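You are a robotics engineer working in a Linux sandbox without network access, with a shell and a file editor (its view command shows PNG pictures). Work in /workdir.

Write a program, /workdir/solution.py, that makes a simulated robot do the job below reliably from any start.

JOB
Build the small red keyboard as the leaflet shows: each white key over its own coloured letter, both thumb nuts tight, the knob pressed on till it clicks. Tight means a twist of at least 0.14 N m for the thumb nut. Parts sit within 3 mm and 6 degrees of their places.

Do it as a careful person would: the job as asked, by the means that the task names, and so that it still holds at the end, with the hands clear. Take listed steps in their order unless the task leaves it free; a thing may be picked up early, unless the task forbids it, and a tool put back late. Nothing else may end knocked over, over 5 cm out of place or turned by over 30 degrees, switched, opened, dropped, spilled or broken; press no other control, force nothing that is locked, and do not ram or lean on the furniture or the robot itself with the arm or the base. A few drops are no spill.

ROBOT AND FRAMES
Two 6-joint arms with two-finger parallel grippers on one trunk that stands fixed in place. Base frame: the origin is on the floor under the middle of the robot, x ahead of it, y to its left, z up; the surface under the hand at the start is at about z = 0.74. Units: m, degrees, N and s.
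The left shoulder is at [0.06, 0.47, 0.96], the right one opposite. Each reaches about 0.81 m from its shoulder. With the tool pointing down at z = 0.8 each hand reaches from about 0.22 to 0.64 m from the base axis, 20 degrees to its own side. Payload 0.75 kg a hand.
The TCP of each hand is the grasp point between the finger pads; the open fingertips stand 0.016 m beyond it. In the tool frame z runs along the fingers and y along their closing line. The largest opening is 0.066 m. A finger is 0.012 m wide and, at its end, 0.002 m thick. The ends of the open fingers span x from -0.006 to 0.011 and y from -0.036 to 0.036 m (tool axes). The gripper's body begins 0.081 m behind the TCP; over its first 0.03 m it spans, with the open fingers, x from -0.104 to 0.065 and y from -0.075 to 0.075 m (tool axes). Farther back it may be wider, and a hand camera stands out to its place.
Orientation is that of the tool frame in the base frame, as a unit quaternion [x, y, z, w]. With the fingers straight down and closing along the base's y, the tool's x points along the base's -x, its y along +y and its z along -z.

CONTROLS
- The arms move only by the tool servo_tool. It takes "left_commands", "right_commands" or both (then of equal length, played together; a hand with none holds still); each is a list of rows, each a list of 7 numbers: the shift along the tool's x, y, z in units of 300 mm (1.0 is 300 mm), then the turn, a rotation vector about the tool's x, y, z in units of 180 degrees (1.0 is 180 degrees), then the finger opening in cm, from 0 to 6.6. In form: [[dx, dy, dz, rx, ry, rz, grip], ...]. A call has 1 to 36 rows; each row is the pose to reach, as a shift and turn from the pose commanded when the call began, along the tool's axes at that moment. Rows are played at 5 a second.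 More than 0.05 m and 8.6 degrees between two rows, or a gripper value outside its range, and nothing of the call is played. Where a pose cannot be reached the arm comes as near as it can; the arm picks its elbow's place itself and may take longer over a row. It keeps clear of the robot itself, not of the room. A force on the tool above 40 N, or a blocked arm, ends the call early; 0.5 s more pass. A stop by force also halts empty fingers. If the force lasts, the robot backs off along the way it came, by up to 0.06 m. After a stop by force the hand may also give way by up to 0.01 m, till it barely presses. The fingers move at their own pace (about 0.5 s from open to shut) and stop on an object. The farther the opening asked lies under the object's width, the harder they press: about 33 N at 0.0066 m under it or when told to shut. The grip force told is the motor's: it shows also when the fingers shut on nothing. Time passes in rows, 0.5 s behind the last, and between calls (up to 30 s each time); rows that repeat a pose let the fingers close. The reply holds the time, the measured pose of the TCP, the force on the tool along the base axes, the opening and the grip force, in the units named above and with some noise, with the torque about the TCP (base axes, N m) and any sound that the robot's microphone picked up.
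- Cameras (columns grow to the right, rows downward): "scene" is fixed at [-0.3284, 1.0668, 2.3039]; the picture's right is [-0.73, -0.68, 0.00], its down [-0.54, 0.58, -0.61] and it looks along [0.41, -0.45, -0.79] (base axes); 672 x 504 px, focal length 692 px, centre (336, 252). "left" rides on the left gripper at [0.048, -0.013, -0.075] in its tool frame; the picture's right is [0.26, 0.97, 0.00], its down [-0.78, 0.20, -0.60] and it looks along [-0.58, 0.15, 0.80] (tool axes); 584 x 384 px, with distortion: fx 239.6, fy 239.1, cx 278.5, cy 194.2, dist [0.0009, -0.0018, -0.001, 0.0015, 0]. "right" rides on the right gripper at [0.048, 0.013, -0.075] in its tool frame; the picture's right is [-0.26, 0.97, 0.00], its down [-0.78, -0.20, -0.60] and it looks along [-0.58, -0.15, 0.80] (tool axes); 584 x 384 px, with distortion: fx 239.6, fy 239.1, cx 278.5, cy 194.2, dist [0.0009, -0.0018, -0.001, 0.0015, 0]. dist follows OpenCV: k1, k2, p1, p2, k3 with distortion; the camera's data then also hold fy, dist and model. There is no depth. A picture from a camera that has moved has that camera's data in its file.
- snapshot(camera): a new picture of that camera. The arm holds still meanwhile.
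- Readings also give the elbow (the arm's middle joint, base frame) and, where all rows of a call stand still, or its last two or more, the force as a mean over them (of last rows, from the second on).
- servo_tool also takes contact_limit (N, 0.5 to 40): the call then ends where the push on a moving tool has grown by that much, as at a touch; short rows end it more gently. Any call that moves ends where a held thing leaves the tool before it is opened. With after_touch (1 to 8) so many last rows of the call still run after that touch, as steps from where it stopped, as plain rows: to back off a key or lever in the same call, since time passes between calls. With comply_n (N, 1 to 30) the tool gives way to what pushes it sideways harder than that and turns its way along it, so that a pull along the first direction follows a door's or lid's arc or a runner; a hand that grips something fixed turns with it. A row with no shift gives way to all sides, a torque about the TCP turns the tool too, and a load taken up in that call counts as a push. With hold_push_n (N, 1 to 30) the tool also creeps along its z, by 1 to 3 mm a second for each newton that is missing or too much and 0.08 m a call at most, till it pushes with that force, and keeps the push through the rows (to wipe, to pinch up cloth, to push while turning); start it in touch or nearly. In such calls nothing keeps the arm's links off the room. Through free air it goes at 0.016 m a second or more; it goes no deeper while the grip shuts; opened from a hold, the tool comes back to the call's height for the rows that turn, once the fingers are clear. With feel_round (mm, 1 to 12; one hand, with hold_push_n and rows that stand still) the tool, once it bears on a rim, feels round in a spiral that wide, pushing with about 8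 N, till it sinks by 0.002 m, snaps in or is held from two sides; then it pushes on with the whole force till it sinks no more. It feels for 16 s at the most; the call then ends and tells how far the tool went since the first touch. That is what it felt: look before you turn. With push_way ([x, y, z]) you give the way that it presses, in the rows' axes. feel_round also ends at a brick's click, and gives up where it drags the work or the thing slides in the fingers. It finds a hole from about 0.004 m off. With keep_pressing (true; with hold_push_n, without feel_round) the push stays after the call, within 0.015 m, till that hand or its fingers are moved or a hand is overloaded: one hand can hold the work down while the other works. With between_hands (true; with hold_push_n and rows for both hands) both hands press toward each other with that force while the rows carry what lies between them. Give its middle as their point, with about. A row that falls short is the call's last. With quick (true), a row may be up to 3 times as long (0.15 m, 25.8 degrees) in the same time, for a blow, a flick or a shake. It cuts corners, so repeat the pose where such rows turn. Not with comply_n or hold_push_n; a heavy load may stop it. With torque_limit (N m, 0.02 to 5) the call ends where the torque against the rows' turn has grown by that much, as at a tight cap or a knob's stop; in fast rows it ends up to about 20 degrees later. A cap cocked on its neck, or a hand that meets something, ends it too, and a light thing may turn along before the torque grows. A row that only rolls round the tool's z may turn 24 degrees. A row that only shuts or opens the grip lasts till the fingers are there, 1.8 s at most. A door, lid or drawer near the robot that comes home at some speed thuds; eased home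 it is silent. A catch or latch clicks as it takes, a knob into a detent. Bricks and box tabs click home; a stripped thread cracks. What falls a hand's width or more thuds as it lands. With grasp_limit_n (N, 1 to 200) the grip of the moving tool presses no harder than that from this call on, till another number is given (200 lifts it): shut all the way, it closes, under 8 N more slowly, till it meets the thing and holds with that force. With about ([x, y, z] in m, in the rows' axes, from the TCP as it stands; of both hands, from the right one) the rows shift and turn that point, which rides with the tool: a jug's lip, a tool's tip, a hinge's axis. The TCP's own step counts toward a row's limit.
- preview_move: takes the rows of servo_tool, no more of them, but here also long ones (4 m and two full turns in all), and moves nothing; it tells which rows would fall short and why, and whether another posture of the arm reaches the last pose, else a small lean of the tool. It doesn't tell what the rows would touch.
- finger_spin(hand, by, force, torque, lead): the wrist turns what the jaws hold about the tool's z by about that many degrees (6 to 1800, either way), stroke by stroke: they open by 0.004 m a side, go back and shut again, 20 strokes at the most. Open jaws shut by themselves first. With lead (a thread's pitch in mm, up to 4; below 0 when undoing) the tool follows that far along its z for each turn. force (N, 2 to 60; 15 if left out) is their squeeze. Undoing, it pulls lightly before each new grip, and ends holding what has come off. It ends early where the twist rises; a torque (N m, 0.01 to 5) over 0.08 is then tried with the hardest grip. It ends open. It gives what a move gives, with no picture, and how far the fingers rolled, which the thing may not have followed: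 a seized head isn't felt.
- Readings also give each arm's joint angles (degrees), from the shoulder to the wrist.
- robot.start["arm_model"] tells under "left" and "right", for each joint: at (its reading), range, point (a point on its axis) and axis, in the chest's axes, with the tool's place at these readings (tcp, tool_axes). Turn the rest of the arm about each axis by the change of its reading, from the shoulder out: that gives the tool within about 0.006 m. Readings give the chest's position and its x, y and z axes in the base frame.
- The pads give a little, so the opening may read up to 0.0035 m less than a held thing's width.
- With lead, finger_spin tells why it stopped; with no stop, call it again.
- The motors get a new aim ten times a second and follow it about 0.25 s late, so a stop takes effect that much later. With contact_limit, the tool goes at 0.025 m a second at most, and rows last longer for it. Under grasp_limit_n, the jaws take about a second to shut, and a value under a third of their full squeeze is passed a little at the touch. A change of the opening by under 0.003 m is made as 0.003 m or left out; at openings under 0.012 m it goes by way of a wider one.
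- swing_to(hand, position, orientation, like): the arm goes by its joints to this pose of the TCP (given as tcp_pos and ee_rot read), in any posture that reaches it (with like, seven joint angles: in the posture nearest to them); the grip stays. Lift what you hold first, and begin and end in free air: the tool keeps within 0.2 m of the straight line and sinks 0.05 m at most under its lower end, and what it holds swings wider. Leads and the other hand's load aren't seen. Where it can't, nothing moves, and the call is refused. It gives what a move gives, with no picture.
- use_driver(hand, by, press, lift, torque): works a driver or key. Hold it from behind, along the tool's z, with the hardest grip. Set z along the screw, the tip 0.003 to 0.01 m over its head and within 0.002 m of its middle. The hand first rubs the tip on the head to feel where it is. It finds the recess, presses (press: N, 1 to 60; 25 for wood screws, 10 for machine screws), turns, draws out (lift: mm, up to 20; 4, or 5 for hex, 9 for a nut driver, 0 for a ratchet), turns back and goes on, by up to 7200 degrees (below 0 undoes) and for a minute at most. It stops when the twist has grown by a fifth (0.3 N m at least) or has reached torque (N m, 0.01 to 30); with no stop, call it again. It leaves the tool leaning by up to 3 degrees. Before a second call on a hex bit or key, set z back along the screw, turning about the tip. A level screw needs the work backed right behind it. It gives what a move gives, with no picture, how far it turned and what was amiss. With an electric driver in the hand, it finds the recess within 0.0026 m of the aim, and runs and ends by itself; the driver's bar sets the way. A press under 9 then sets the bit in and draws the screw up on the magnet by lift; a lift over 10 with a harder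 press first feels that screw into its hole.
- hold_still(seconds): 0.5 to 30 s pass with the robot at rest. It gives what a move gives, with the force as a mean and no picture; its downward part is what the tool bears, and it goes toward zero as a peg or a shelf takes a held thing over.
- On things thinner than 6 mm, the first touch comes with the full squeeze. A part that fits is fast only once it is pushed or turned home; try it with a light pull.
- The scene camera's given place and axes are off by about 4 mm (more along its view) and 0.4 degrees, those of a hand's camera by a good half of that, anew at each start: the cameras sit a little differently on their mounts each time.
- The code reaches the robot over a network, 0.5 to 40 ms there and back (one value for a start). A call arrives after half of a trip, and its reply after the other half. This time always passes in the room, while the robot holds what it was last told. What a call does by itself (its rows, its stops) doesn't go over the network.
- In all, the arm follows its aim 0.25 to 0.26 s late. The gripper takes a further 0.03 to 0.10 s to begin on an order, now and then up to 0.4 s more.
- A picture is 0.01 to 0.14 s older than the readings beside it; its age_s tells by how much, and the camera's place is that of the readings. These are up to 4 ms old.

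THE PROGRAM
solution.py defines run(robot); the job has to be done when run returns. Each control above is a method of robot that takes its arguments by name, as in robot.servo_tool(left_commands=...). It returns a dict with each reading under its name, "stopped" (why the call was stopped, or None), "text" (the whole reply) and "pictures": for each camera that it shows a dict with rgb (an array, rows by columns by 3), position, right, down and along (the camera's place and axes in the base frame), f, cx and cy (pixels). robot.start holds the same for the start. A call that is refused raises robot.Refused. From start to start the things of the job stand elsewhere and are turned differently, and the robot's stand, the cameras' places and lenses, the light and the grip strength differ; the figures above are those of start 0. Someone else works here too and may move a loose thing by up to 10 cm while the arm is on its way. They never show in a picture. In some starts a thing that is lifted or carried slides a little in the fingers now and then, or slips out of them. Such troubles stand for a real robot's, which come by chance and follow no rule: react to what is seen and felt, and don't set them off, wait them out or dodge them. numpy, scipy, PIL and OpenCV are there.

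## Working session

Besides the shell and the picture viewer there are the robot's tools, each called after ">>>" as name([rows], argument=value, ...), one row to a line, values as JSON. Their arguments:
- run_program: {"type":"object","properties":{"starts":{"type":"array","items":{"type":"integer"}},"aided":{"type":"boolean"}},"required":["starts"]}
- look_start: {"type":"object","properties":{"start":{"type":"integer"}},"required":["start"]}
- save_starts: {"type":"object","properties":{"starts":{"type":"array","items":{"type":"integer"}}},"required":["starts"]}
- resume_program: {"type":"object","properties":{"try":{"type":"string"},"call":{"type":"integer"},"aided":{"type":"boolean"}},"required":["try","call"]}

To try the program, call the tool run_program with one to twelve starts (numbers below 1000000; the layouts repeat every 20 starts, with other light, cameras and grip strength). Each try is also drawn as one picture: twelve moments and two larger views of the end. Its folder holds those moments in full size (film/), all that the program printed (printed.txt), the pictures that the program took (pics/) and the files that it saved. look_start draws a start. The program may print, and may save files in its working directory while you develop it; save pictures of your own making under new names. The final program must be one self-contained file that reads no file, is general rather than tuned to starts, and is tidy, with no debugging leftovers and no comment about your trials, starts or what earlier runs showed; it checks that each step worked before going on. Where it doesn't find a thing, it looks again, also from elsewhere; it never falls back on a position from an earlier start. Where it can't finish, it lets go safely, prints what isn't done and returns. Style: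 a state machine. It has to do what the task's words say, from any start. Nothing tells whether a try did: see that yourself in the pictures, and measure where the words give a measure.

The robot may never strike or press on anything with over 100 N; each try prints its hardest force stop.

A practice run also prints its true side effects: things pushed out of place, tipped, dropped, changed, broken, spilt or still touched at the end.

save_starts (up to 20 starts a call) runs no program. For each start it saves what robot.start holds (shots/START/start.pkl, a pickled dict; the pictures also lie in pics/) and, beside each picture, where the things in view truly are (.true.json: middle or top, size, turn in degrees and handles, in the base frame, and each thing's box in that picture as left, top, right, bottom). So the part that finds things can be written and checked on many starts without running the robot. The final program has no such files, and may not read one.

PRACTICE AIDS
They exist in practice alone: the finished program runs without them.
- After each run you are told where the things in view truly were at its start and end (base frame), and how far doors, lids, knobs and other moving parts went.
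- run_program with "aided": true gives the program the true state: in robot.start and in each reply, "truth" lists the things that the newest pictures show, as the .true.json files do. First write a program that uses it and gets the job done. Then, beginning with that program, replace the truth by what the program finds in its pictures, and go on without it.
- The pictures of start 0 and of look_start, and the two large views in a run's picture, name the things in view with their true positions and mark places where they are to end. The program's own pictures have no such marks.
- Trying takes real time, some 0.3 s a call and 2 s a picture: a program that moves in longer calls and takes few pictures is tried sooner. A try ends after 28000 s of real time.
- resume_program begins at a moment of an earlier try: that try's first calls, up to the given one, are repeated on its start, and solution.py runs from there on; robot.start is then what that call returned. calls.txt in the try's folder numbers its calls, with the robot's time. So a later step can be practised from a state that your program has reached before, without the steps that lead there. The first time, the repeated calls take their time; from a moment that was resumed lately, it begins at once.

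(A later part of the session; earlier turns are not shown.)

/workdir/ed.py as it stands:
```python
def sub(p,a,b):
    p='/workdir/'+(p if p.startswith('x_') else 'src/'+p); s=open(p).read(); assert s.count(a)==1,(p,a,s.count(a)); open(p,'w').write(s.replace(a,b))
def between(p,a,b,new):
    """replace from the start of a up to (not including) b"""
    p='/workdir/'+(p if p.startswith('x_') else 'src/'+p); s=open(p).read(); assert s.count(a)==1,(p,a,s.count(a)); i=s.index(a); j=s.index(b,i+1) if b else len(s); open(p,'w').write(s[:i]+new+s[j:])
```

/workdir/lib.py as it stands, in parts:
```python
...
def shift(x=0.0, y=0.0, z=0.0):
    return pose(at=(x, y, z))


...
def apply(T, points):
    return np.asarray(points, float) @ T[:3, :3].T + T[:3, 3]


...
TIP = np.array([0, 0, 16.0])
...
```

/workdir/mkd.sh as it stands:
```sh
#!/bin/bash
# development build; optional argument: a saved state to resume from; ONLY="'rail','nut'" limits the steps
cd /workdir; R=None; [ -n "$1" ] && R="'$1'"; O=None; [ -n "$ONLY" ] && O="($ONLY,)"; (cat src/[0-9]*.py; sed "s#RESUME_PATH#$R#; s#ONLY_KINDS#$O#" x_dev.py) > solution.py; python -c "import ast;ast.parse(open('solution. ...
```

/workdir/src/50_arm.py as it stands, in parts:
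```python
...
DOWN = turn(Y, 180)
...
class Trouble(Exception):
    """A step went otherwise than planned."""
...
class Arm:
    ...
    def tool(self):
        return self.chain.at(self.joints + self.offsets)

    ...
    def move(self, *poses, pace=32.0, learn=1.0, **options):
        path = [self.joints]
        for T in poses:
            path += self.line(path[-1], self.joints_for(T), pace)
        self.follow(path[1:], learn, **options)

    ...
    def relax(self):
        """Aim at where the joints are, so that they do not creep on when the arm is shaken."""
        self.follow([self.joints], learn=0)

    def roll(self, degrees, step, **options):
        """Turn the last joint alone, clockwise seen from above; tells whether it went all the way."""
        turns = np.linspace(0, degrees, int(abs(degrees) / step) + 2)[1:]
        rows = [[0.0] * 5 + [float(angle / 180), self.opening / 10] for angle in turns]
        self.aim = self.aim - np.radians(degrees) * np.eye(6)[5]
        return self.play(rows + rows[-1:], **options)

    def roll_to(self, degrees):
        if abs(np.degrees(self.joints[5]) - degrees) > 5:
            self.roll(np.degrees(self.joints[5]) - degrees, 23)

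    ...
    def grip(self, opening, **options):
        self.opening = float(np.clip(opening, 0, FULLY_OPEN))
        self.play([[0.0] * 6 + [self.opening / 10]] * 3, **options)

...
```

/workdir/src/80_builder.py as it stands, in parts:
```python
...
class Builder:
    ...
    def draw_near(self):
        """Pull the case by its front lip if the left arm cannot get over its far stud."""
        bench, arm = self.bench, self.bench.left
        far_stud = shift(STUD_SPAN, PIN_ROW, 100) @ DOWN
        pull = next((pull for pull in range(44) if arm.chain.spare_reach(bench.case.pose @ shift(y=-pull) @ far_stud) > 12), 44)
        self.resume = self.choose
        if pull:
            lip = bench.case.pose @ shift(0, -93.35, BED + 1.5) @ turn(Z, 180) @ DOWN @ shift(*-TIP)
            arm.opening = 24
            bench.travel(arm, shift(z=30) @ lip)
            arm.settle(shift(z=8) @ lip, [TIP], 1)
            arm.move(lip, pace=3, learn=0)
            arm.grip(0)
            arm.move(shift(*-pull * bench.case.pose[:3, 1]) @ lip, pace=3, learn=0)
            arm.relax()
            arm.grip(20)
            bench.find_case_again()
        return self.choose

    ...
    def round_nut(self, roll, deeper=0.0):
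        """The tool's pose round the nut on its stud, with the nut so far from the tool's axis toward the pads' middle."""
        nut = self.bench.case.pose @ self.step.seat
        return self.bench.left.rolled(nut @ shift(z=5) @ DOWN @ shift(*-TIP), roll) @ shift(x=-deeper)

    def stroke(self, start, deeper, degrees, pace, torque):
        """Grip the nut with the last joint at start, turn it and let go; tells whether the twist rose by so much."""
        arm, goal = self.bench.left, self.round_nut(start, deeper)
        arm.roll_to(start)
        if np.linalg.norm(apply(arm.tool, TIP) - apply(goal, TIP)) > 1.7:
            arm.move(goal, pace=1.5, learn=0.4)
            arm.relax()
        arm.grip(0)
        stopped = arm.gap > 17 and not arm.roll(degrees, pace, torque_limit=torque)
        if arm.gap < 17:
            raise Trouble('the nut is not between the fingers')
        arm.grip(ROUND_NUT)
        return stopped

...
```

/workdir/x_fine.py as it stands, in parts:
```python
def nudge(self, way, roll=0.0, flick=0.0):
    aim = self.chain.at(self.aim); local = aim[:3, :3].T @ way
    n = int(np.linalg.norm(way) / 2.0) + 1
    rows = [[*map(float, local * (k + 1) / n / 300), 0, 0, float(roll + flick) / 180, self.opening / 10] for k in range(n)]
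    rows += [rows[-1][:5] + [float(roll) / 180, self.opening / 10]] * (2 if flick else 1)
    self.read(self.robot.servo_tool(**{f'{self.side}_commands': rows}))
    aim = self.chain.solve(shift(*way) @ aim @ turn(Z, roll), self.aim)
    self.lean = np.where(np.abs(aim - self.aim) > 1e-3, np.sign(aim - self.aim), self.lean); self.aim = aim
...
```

```bash
cd /workdir; export OMP_NUM_THREADS=1 OPENBLAS_NUM_THREADS=1; cat > e1.py <<'E'
from ed import *
f='src/80_builder.py'
between(f,'''    def stroke(self, start''','''        arm.grip(0)
        stopped''','''    def get_round_nut(self, roll, deeper):
        """Wind the open fingers to a reading of the last joint and centre them on the nut, clear of the rail."""
        arm, goal = self.bench.left, self.round_nut(roll, deeper)
        for _ in range(3):
            if arm.tool[2, 3] < goal[2, 3] - 3:
                arm.nudge(shift(z=goal[2, 3] - arm.tool[2, 3]) @ arm.tool)
        arm.roll_to(roll)
        for within in (1.7, 2.6, 2.9, 3.2, 3.5, 3.8):
            if np.linalg.norm(apply(arm.tool, TIP) - apply(goal, TIP)) < within:
                return
            arm.nudge(goal)
        raise Trouble('the fingers do not come to rest round the nut')

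    def stroke(self, start, deeper, degrees, pace, torque):
        """Grip the nut with the last joint at start, turn it and let go; tells whether the twist rose by so much."""
        arm = self.bench.left
        self.get_round_nut(start, deeper)
''')
sub(f,'nut @ shift(z=5) @ DOWN','nut @ shift(z=6) @ DOWN')
sub(f,'@ far_stud) > 12), 44)','@ far_stud) > 22), 44)')
f='src/50_arm.py'
sub(f,'''    def roll(self, degrees, step''','''    def nudge(self, T):
        self.move(T, pace=1.5, learn=0.4)
        self.relax()

    def roll(self, degrees, step''')
E
cat ed.py; python e1.py; sed -n '/def round_nut/,/def thread/p' src/80_builder.py; cat src/20_shapes.py src/40_vision.py
```

```text
def sub(p,a,b):
    p='/workdir/'+(p if p.startswith('x_') else 'src/'+p); s=open(p).read(); assert s.count(a)==1,(p,a,s.count(a)); open(p,'w').write(s.replace(a,b))
def between(p,a,b,new):
    """replace from the start of a up to (not including) b"""
    p='/workdir/'+(p if p.startswith('x_') else 'src/'+p); s=open(p).read(); assert s.count(a)==1,(p,a,s.count(a)); i=s.index(a); j=s.index(b,i+1) if b else len(s); open(p,'w').write(s[:i]+new+s[j:])
    def round_nut(self, roll, deeper=0.0):
        """The tool's pose round the nut on its stud, with the nut so far from the tool's axis toward the pads' middle."""
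        nut = self.bench.case.pose @ self.step.seat
        return self.bench.left.rolled(nut @ shift(z=5) @ DOWN @ shift(*-TIP), roll) @ shift(x=-deeper)

    def stroke(self, start, deeper, degrees, pace, torque):
        """Grip the nut with the last joint at start, turn it and let go; tells whether the twist rose by so much."""
        arm, goal = self.bench.left, self.round_nut(start, deeper)
        arm.roll_to(start)
        if np.linalg.norm(apply(arm.tool, TIP) - apply(goal, TIP)) > 1.7:
            arm.move(goal, pace=1.5, learn=0.4)
            arm.relax()
        arm.grip(0)
        stopped = arm.gap > 17 and not arm.roll(degrees, pace, torque_limit=torque)
        if arm.gap < 17:
            raise Trouble('the nut is not between the fingers')
        arm.grip(ROUND_NUT)
        return stopped

    def thread(self):
# ---------------------------------------------------------------------------
# Shapes: bodies made of convex pieces, with points along their edges.
# ---------------------------------------------------------------------------

PAINTS = {
    'table': (85, 85, 68), 'board': (150, 110, 65), 'finger': (45, 42, 40), 'hole': (20, 16, 12), 'ivory': (205, 190, 165),
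    'ebony': (38, 33, 29), 'sheen': (110, 82, 55), 'walnut': (105, 66, 42), 'lacquer': (135, 40, 30), 'felt': (42, 62, 42),
    'brass': (135, 90, 18), 'steel': (110, 95, 80),
    'C': (170, 40, 36), 'D': (205, 100, 36), 'E': (220, 170, 45), 'F': (75, 140, 55),
    'G': (45, 140, 125), 'A': (55, 85, 150), 'B': (125, 65, 135), "C'": (205, 115, 125),
}
PAINT_INDEX = {name: i for i, name in enumerate(PAINTS)}
PAINT_COLOURS = np.array(list(PAINTS.values()), float)
GLOSS = np.array([80.0 * (name in ('ebony', 'brass')) for name in PAINTS])
EDGE_SPACING = 2.5


class Piece:
    """A convex solid between two rings of corners, both counter-clockwise seen from the upper one."""

    def __init__(self, lower, upper, paint, round_=False, edges='all'):
        self.lower, self.upper = np.asarray(lower, float), np.asarray(upper, float)
        self.paint, self.round, self.edges = paint, round_, edges
        self.corners = np.vstack([self.lower, self.upper])
        planes = ConvexHull(self.corners).equations
        self.planes = planes[np.unique(planes.round(4) + 0.0, axis=0, return_index=True)[1]]
        self.middle = self.corners.mean(0)
        self.radius = np.linalg.norm(self.corners - self.middle, axis=1).max()

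    def moved(self, T):
        return Piece(apply(T, self.lower), apply(T, self.upper), self.paint, self.round, self.edges)

    def edge_points(self):
        """Rows of point, direction, the normals of both faces, whether it shows only as outline, length, size."""
        if self.edges is None:
            return []
        low, up = self.lower, self.upper
        next_low, next_up = np.roll(low, -1, 0), np.roll(up, -1, 0)
        sides = unit(np.cross(next_up - low, up - next_low))
        top, bottom = unit(np.cross(up, next_up).sum(0)), -unit(np.cross(low, next_low).sum(0))
        lines = []
        for i, side in enumerate(sides):
            lines.append((up[i], next_up[i], top, side if self.edges == 'all' else top, False))
            if self.edges == 'all':
                lines += [(low[i], next_low[i], bottom, side, False), (low[i], up[i], sides[i - 1], side, self.round)]
        rows = []
        for a, b, one, other, outline in lines:
            length = np.linalg.norm(b - a)
            count = int(length / EDGE_SPACING + 0.73) or 1
            rows += [np.r_[a + (b - a) * (k + 0.5) / count, (b - a) / length, one, other, outline, length / count,
                           self.radius] for k in range(count)]
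        return rows


def rectangle(x0, x1, y0, y1, z):
    return [(x0, y0, z), (x1, y0, z), (x1, y1, z), (x0, y1, z)]


def circle(x, y, z, radius, sides):
    angles = np.arange(sides) * 2 * np.pi / sides
    radius = radius / np.cos(np.pi / sides)
    return np.c_[x + radius * np.cos(angles), y + radius * np.sin(angles), np.full(sides, z)]


def box(x0, x1, y0, y1, z0, z1, paint, edges='all'):
    return Piece(rectangle(x0, x1, y0, y1, z0), rectangle(x0, x1, y0, y1, z1), paint, edges=edges)


def cone(x, y, z0, z1, r0, r1, paint, sides=24):
    return Piece(circle(x, y, z0, r0, sides), circle(x, y, z1, r1, sides), paint, round_=True)


def spot(x, y, z, radius, paint, sides=20):
    """A flat round mark on a level face."""
    return Piece(circle(x, y, z - 0.1, radius, sides), circle(x, y, z + 0.03, radius, sides), paint, edges='top')


def square_spot(x, y, z, half, paint):
    return box(x - half, x + half, y - half, y + half, z - 0.1, z + 0.03, paint, edges='top')


class Body:
    """Pieces that make one thing; relief is how far below its top its outline is best looked for."""

    def __init__(self, pieces, relief=2.0):
        self.pieces, self.relief, self.paint = pieces, relief, pieces[0].paint
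        rows = np.array([row for piece in self.pieces for row in piece.edge_points()]).reshape(-1, 15)
        self.points, self.directions = rows[:, 0:3], rows[:, 3:6]
        self.normals = rows[:, 6:12].reshape(-1, 2, 3)
        self.outline, self.lengths, self.tiny = rows[:, 12] > 0, rows[:, 13], rows[:, 14] < 2
        self.corners = np.vstack([piece.corners for piece in self.pieces])
        self.low, self.high = self.corners.min(0), self.corners.max(0)
        self.centre = (self.low + self.high) / 2
        self.core = self.points - 3.5 * unit(self.normals.sum(1))
        self.middles = np.array([piece.middle for piece in self.pieces])
        self.radii = np.array([piece.radius for piece in self.pieces])

    def depth_inside(self, points):
        """How deep points (in the body's frame) lie in it; negative outside."""
        return np.max([-(points @ p.planes[:, :3].T + p.planes[:, 3]).max(1) for p in self.pieces], axis=0)


def cast(origin, rays, scene):
    """Follow unit rays into a list of (body, pose). Gives distance, paint, normal and the body's index."""
    distance, paint = np.full(len(rays), np.inf), np.zeros(len(rays), int)
    normal, owner = np.zeros((len(rays), 3)), np.full(len(rays), -1)
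    for index, (body, T) in enumerate(scene):
        start, ways = apply(inverse(T), origin), rays @ T[:3, :3]
        offsets = body.middles - start
        near = (offsets ** 2).sum(1)[:, None] - (offsets @ ways.T) ** 2 < body.radii[:, None] ** 2
        for piece, chosen in zip(body.pieces, near):
            chosen = np.flatnonzero(chosen)
            if not len(chosen):
                continue
            slope = ways[chosen] @ piece.planes[:, :3].T + 1e-12
            reach = -(piece.planes[:, :3] @ start + piece.planes[:, 3]) / slope
            entering = np.where(slope < 0, reach, -np.inf)
            face, entry = entering.argmax(1), entering.max(1)
            hit = (entry > 0) & (entry < np.where(slope > 0, reach, np.inf).min(1)) & (entry < distance[chosen])
            chosen = chosen[hit]
            distance[chosen], paint[chosen], owner[chosen] = entry[hit], PAINT_INDEX[piece.paint], index
            normal[chosen] = piece.planes[face[hit], :3] @ T[:3, :3].T
    return distance, paint, normal, owner


# ---------------------------------------------------------------------------
# Vision: a body's pose is fitted to the edges that a picture shows.
# ---------------------------------------------------------------------------

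OPPONENT = np.array([[0.33, 0.33, 0.33], [0.7, -0.7, 0.0], [0.4, 0.4, -0.8]])
PROFILE_STEP = 0.5
SCATTER = np.vstack([np.zeros(6), np.random.default_rng(0).normal(size=(47, 6))])


def tone(rgb):
    """Log brightness, redness and yellowness; their differences depend little on light and colour cast."""
    return np.log(np.maximum(rgb, 0) + 12.0) @ OPPONENT.T


class Picture:
    """A picture with its camera's pose and the things that hide a part of it."""

    def __init__(self, data, camera, hidden=()):
        self.rgb = np.asarray(data['rgb'], np.float32)
        self.size = np.array(self.rgb.shape[1::-1])
        self.focal = np.array([data['f'], data.get('fy', data['f'])], float)
        self.centre = np.array([data['cx'], data['cy']], float)
        self.distortion = np.array(data.get('dist', np.zeros(5)), float)
        self.camera, self.hidden, self.mask = camera, list(hidden), None

    @property
    def eye(self):
        return self.camera[:3, 3]

    def bent(self, flat):
        k1, k2, p1, p2, k3 = self.distortion
        x, y = np.clip(flat[..., 0], -2, 2), np.clip(flat[..., 1], -2, 2)
        r2 = x * x + y * y
        radial = r2 * (k1 + r2 * (k2 + r2 * k3))
        return np.stack([x * radial + 2 * p1 * x * y + p2 * (r2 + 2 * x * x),
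                         y * radial + 2 * p2 * x * y + p1 * (r2 + 2 * y * y)], -1)

    def project(self, points):
        local = (points - self.eye) @ self.camera[:3, :3]
        flat = local[..., :2] / np.maximum(local[..., 2:], 1e-3)
        return (flat + self.bent(flat)) * self.focal + self.centre

    def rays(self, pixels):
        flat = (pixels - self.centre) / self.focal
        flat = flat - self.bent(flat)
        return unit(np.concatenate([flat, np.ones_like(flat[..., :1])], -1) @ self.camera[:3, :3].T)

    def inside(self, pixels, margin=3):
        return ((pixels > margin) & (pixels < self.size - 1 - margin)).all(-1)

    def drawn(self, pixels, scene):
        """What a two-dimensional array of pixels should show; glossy black mirrors the ground at a slant."""
        rays = self.rays(pixels).reshape(-1, 3)
        distance, paint, normal, owner = cast(self.eye, rays, list(scene) + self.hidden)
        slanting = (paint == PAINT_INDEX['ebony']) & (normal[:, 2] < 0.5) & ((normal * rays).sum(1) > -0.5)
        paint = np.where(slanting, PAINT_INDEX['sheen'], paint)
        return [a.reshape(pixels.shape[:2] + a.shape[1:]) for a in (distance, paint, normal, owner)]

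    def clear(self):
        """At a quarter of the size: 1 where the hand leaves the view free."""
        if self.mask is None:
            pixels = 4.0 * np.stack(np.meshgrid(*map(np.arange, self.size // 4)), -1)
            self.mask = np.float32(self.drawn(pixels, [])[3] < 0)
        return self.mask

    def colours(self, pixels, image=None):
        """Colours at a two-dimensional array of pixels."""
        return cv2.remap(self.rgb if image is None else image, pixels.astype(np.float32), None,
                         cv2.INTER_CUBIC, borderMode=cv2.BORDER_REPLICATE)


class Edges:
    """The points on a body's edges that should show in a picture, and the edges seen near each of them."""

    def __init__(self, picture, body, T, others, reach):
        self.picture = picture
        self.choose(body, T, others, reach)
        if len(self.points):
            self.search(reach)

    def choose(self, body, T, others, reach):
        picture = self.picture
        points = apply(T, body.points)
        sight = points - picture.eye
        facing = np.einsum('nkj,nj->nk', body.normals @ T[:3, :3].T, sight) < 0
        pixels = picture.project(points)
        along = (picture.project(points + 0.1 * body.directions @ T[:3, :3].T) - pixels) / 0.1
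        distinct = ~body.tiny | (reach <= np.maximum(3, 3 * picture.focal[0] / np.linalg.norm(sight, axis=1)))
        showing = np.where(body.outline, facing.sum(1) == 1, facing.any(1)) & distinct
        index = np.flatnonzero(showing & picture.inside(pixels))
        across = unit(along[index])[:, ::-1] * (1, -1)
        probes = pixels[index, None] + np.array([0, -1.3, 1.3, -4, 4])[:, None] * across[:, None]
        distance, paint, normal, owner = picture.drawn(probes, [(body, T)] + list(others))
        own_distance = np.linalg.norm(sight[index], axis=1)
        covered = (owner > 0) & (distance < own_distance[:, None] - 3)
        same_paint = paint[:, 1] == paint[:, 2]
        folded = (normal[:, 1] * normal[:, 2]).sum(1) < 0.9
        keep = ((distance[:, 0] > own_distance - 1) & ~covered.any(1) & (~same_paint | folded)
                & (owner[:, 1:3] == 0).any(1))
        self.index = index[keep]
        self.points, self.pixels, self.across = body.points[self.index], pixels[self.index], across[keep]
        self.paints, self.rising = paint[keep, 1:3], normal[keep, 1:3, 2:].clip(0)
        spacing = np.linalg.norm(along[self.index], axis=1) * body.lengths[self.index]
        mirrored = (self.paints == PAINT_INDEX['sheen']).any(1) & (self.paints != PAINT_INDEX['ebony']).all(1)
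        self.weight = np.minimum(1, spacing / 4) * np.where(same_paint[keep] | mirrored, 0.25, 1.0)

    def search(self, reach):
        steps = np.arange(-reach - 4, reach + 4.1, PROFILE_STEP)
        line = self.pixels[:, None] + steps[:, None] * self.across[:, None]
        beside = self.across[:, None, ::-1] * (1, -1)
        profile = np.mean([self.picture.colours(line + k * beside) for k in (-1, 0, 1)], axis=0)
        slope = ndimage.gaussian_filter1d(profile, 1.4, axis=1, order=1, mode='nearest') / PROFILE_STEP
        size = np.linalg.norm(slope, axis=2)
        sharp = slope - 0.8 * ndimage.gaussian_filter1d(profile, 5, axis=1, order=1, mode='nearest') / PROFILE_STEP
        change = (sharp / (ndimage.gaussian_filter1d(profile, 3, axis=1) + 20)) @ OPPONENT.T
        likeness = 0
        bare = self.paints[..., None] == 0
        for ground, glare in product(('table', 'board'), (0, 1)):
            colours = PAINT_COLOURS[self.paints] * (0.6 + 0.4 * self.rising) + glare * GLOSS[self.paints, None] * self.rising
            contrast = np.diff(tone(np.where(bare, 0.85 * np.array(PAINTS[ground]), colours)), axis=1)
            agreement = np.clip(0.4 + (unit(change) * unit(contrast)).sum(2), 0.05, 1)
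            agreement = np.where(np.linalg.norm(contrast, axis=2) > 0.3, agreement, 0.7)
            likeness = np.maximum(likeness, agreement * (1 - 0.4 * glare))
        strength = (change ** 2).sum(2)
        strength = likeness * strength / (strength + 0.035 ** 2)
        before, here, after = size[:, :-2], size[:, 1:-1], size[:, 2:]
        peak = (here > before) & (here >= after) & (np.abs(steps[1:-1]) <= reach)
        peak &= here > 0.4 * ndimage.maximum_filter1d(size, 11, axis=1)[:, 1:-1]
        strength = np.where(peak & self.picture.inside(line[:, 1:-1], 1), strength[:, 1:-1], 0)
        place = steps[1:-1] + PROFILE_STEP * np.clip(0.5 * (before - after) / (before + after - 2 * here - 1e-9), -1, 1)
        best = np.argsort(-strength, axis=1)[:, :4]
        self.places, self.strengths = np.take_along_axis(place, best, 1), np.take_along_axis(strength, best, 1)

    def jacobian(self, T):
        """Pixels across each edge for a twist of the body in its own frame."""
        to_camera = inverse(self.picture.camera) @ T
        local = apply(to_camera, self.points)
        scaled = self.across * self.picture.focal / local[:, 2:]
        gradient = np.c_[scaled, -(scaled * local[:, :2]).sum(1) / local[:, 2]] @ to_camera[:3, :3]
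        return np.c_[gradient, np.cross(self.points, gradient)]


class Fit:
    """A fitted pose; score is the share of the expected edges that were found, extent their amount."""

    def __init__(self, T, information=np.zeros((6, 6)), score=0.0, extent=0.0):
        self.pose, self.information, self.score, self.extent = T, information, score, extent


def attraction(off, strengths, spread):
    """For each point: how far off its likely edge lies (pixels), and how sure that edge is."""
    chance = strengths * np.exp(-0.5 * (off / spread) ** 2)
    total = chance.sum(-1)
    return (chance * off).sum(-1) / (total + 1e-12), total / (total + 0.15)


def fit(pictures, body, guess, prior, others=(), reach=10):
    """Fit a body's pose within reach pixels of a guess; prior is the information on its lying there."""
    T = guess
    for reach, draws in ((reach, SCATTER), (5, SCATTER[:16]), (3, SCATTER[:1])):
        views = [view for view in (Edges(picture, body, T, others, reach) for picture in pictures) if len(view.points)]
        if not views:
            return Fit(guess)
        J, weight, places, strengths = map(np.concatenate, zip(*(
            (view.jacobian(T), view.weight, view.places, view.strengths) for view in views)))
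        squares, strayed = (J[:, :, None] * J[:, None]).reshape(-1, 36), to_twist(inverse(guess) @ T)
        leeway = prior + (weight @ squares).reshape(6, 6) / weight.sum() / (reach / 3) ** 2
        twists = draws @ np.linalg.inv(np.linalg.cholesky(leeway))
        for spread in np.geomspace(max(reach / 4, 1), 0.8, 9):
            miss, sure = attraction(places - (twists @ J.T)[..., None], strengths, spread)
            trust = weight * sure / (0.5 + 0.5 * spread) ** 2
            information = (trust @ squares).reshape(-1, 6, 6)
            pull = (trust * miss) @ J - (twists + strayed) @ prior
            twists = twists + np.linalg.solve(information + prior, pull[..., None])[..., 0]
        best = np.argmax(sure @ weight - 0.5 * ((twists + strayed) @ prior * (twists + strayed)).sum(1))
        T = T @ from_twist(twists[best])
    return Fit(T, information[best], sure[best] @ weight / weight.sum(), weight.sum())

Traceback (most recent call last):
  File "/workdir/e1.py", line 3, in <module>
    between(f,'''    def stroke(self, start''','''        arm.grip(0)
    ~~~~~~~^^^^^^^^^^^^^^^^^^^^^^^^^^^^^^^^^^^^^^^^^^^^^^^^^^^^^^^^^^
  File "/workdir/ed.py", line 5, in between
    p='/workdir/'+(p if p.startswith('x_') else 'src/'+p); s=open(p).read(); assert s.count(a)==1,(p,a,s.count(a)); i=s.index(a); j=s.index(b,i+1) if b else len(s); open(p,'w').write(s[:i]+new+s[j:])
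                                                             ~~~~^^^
FileNotFoundError: [Errno 2] No such file or directory: '/workdir/src/src/80_builder.py'
```

```bash
cd /workdir; export OMP_NUM_THREADS=1 OPENBLAS_NUM_THREADS=1; sed -i "s#'src/#'#" e1.py; python e1.py; sed -n '/def round_nut/,/def thread/p' src/80_builder.py; ./mkd.sh; grep -n '^ONLY\|^RESUME' solution.py
```

```text
    def round_nut(self, roll, deeper=0.0):
        """The tool's pose round the nut on its stud, with the nut so far from the tool's axis toward the pads' middle."""
        nut = self.bench.case.pose @ self.step.seat
        return self.bench.left.rolled(nut @ shift(z=6) @ DOWN @ shift(*-TIP), roll) @ shift(x=-deeper)

    def get_round_nut(self, roll, deeper):
        """Wind the open fingers to a reading of the last joint and centre them on the nut, clear of the rail."""
        arm, goal = self.bench.left, self.round_nut(roll, deeper)
        for _ in range(3):
            if arm.tool[2, 3] < goal[2, 3] - 3:
                arm.nudge(shift(z=goal[2, 3] - arm.tool[2, 3]) @ arm.tool)
        arm.roll_to(roll)
        for within in (1.7, 2.6, 2.9, 3.2, 3.5, 3.8):
            if np.linalg.norm(apply(arm.tool, TIP) - apply(goal, TIP)) < within:
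                return
            arm.nudge(goal)
        raise Trouble('the fingers do not come to rest round the nut')

    def stroke(self, start, deeper, degrees, pace, torque):
        """Grip the nut with the last joint at start, turn it and let go; tells whether the twist rose by so much."""
        arm = self.bench.left
        self.get_round_nut(start, deeper)
        arm.grip(0)
        stopped = arm.gap > 17 and not arm.roll(degrees, pace, torque_limit=torque)
        if arm.gap < 17:
            raise Trouble('the nut is not between the fingers')
        arm.grip(ROUND_NUT)
        return stopped

    def thread(self):
1988:RESUME = None
1989:ONLY = None
```

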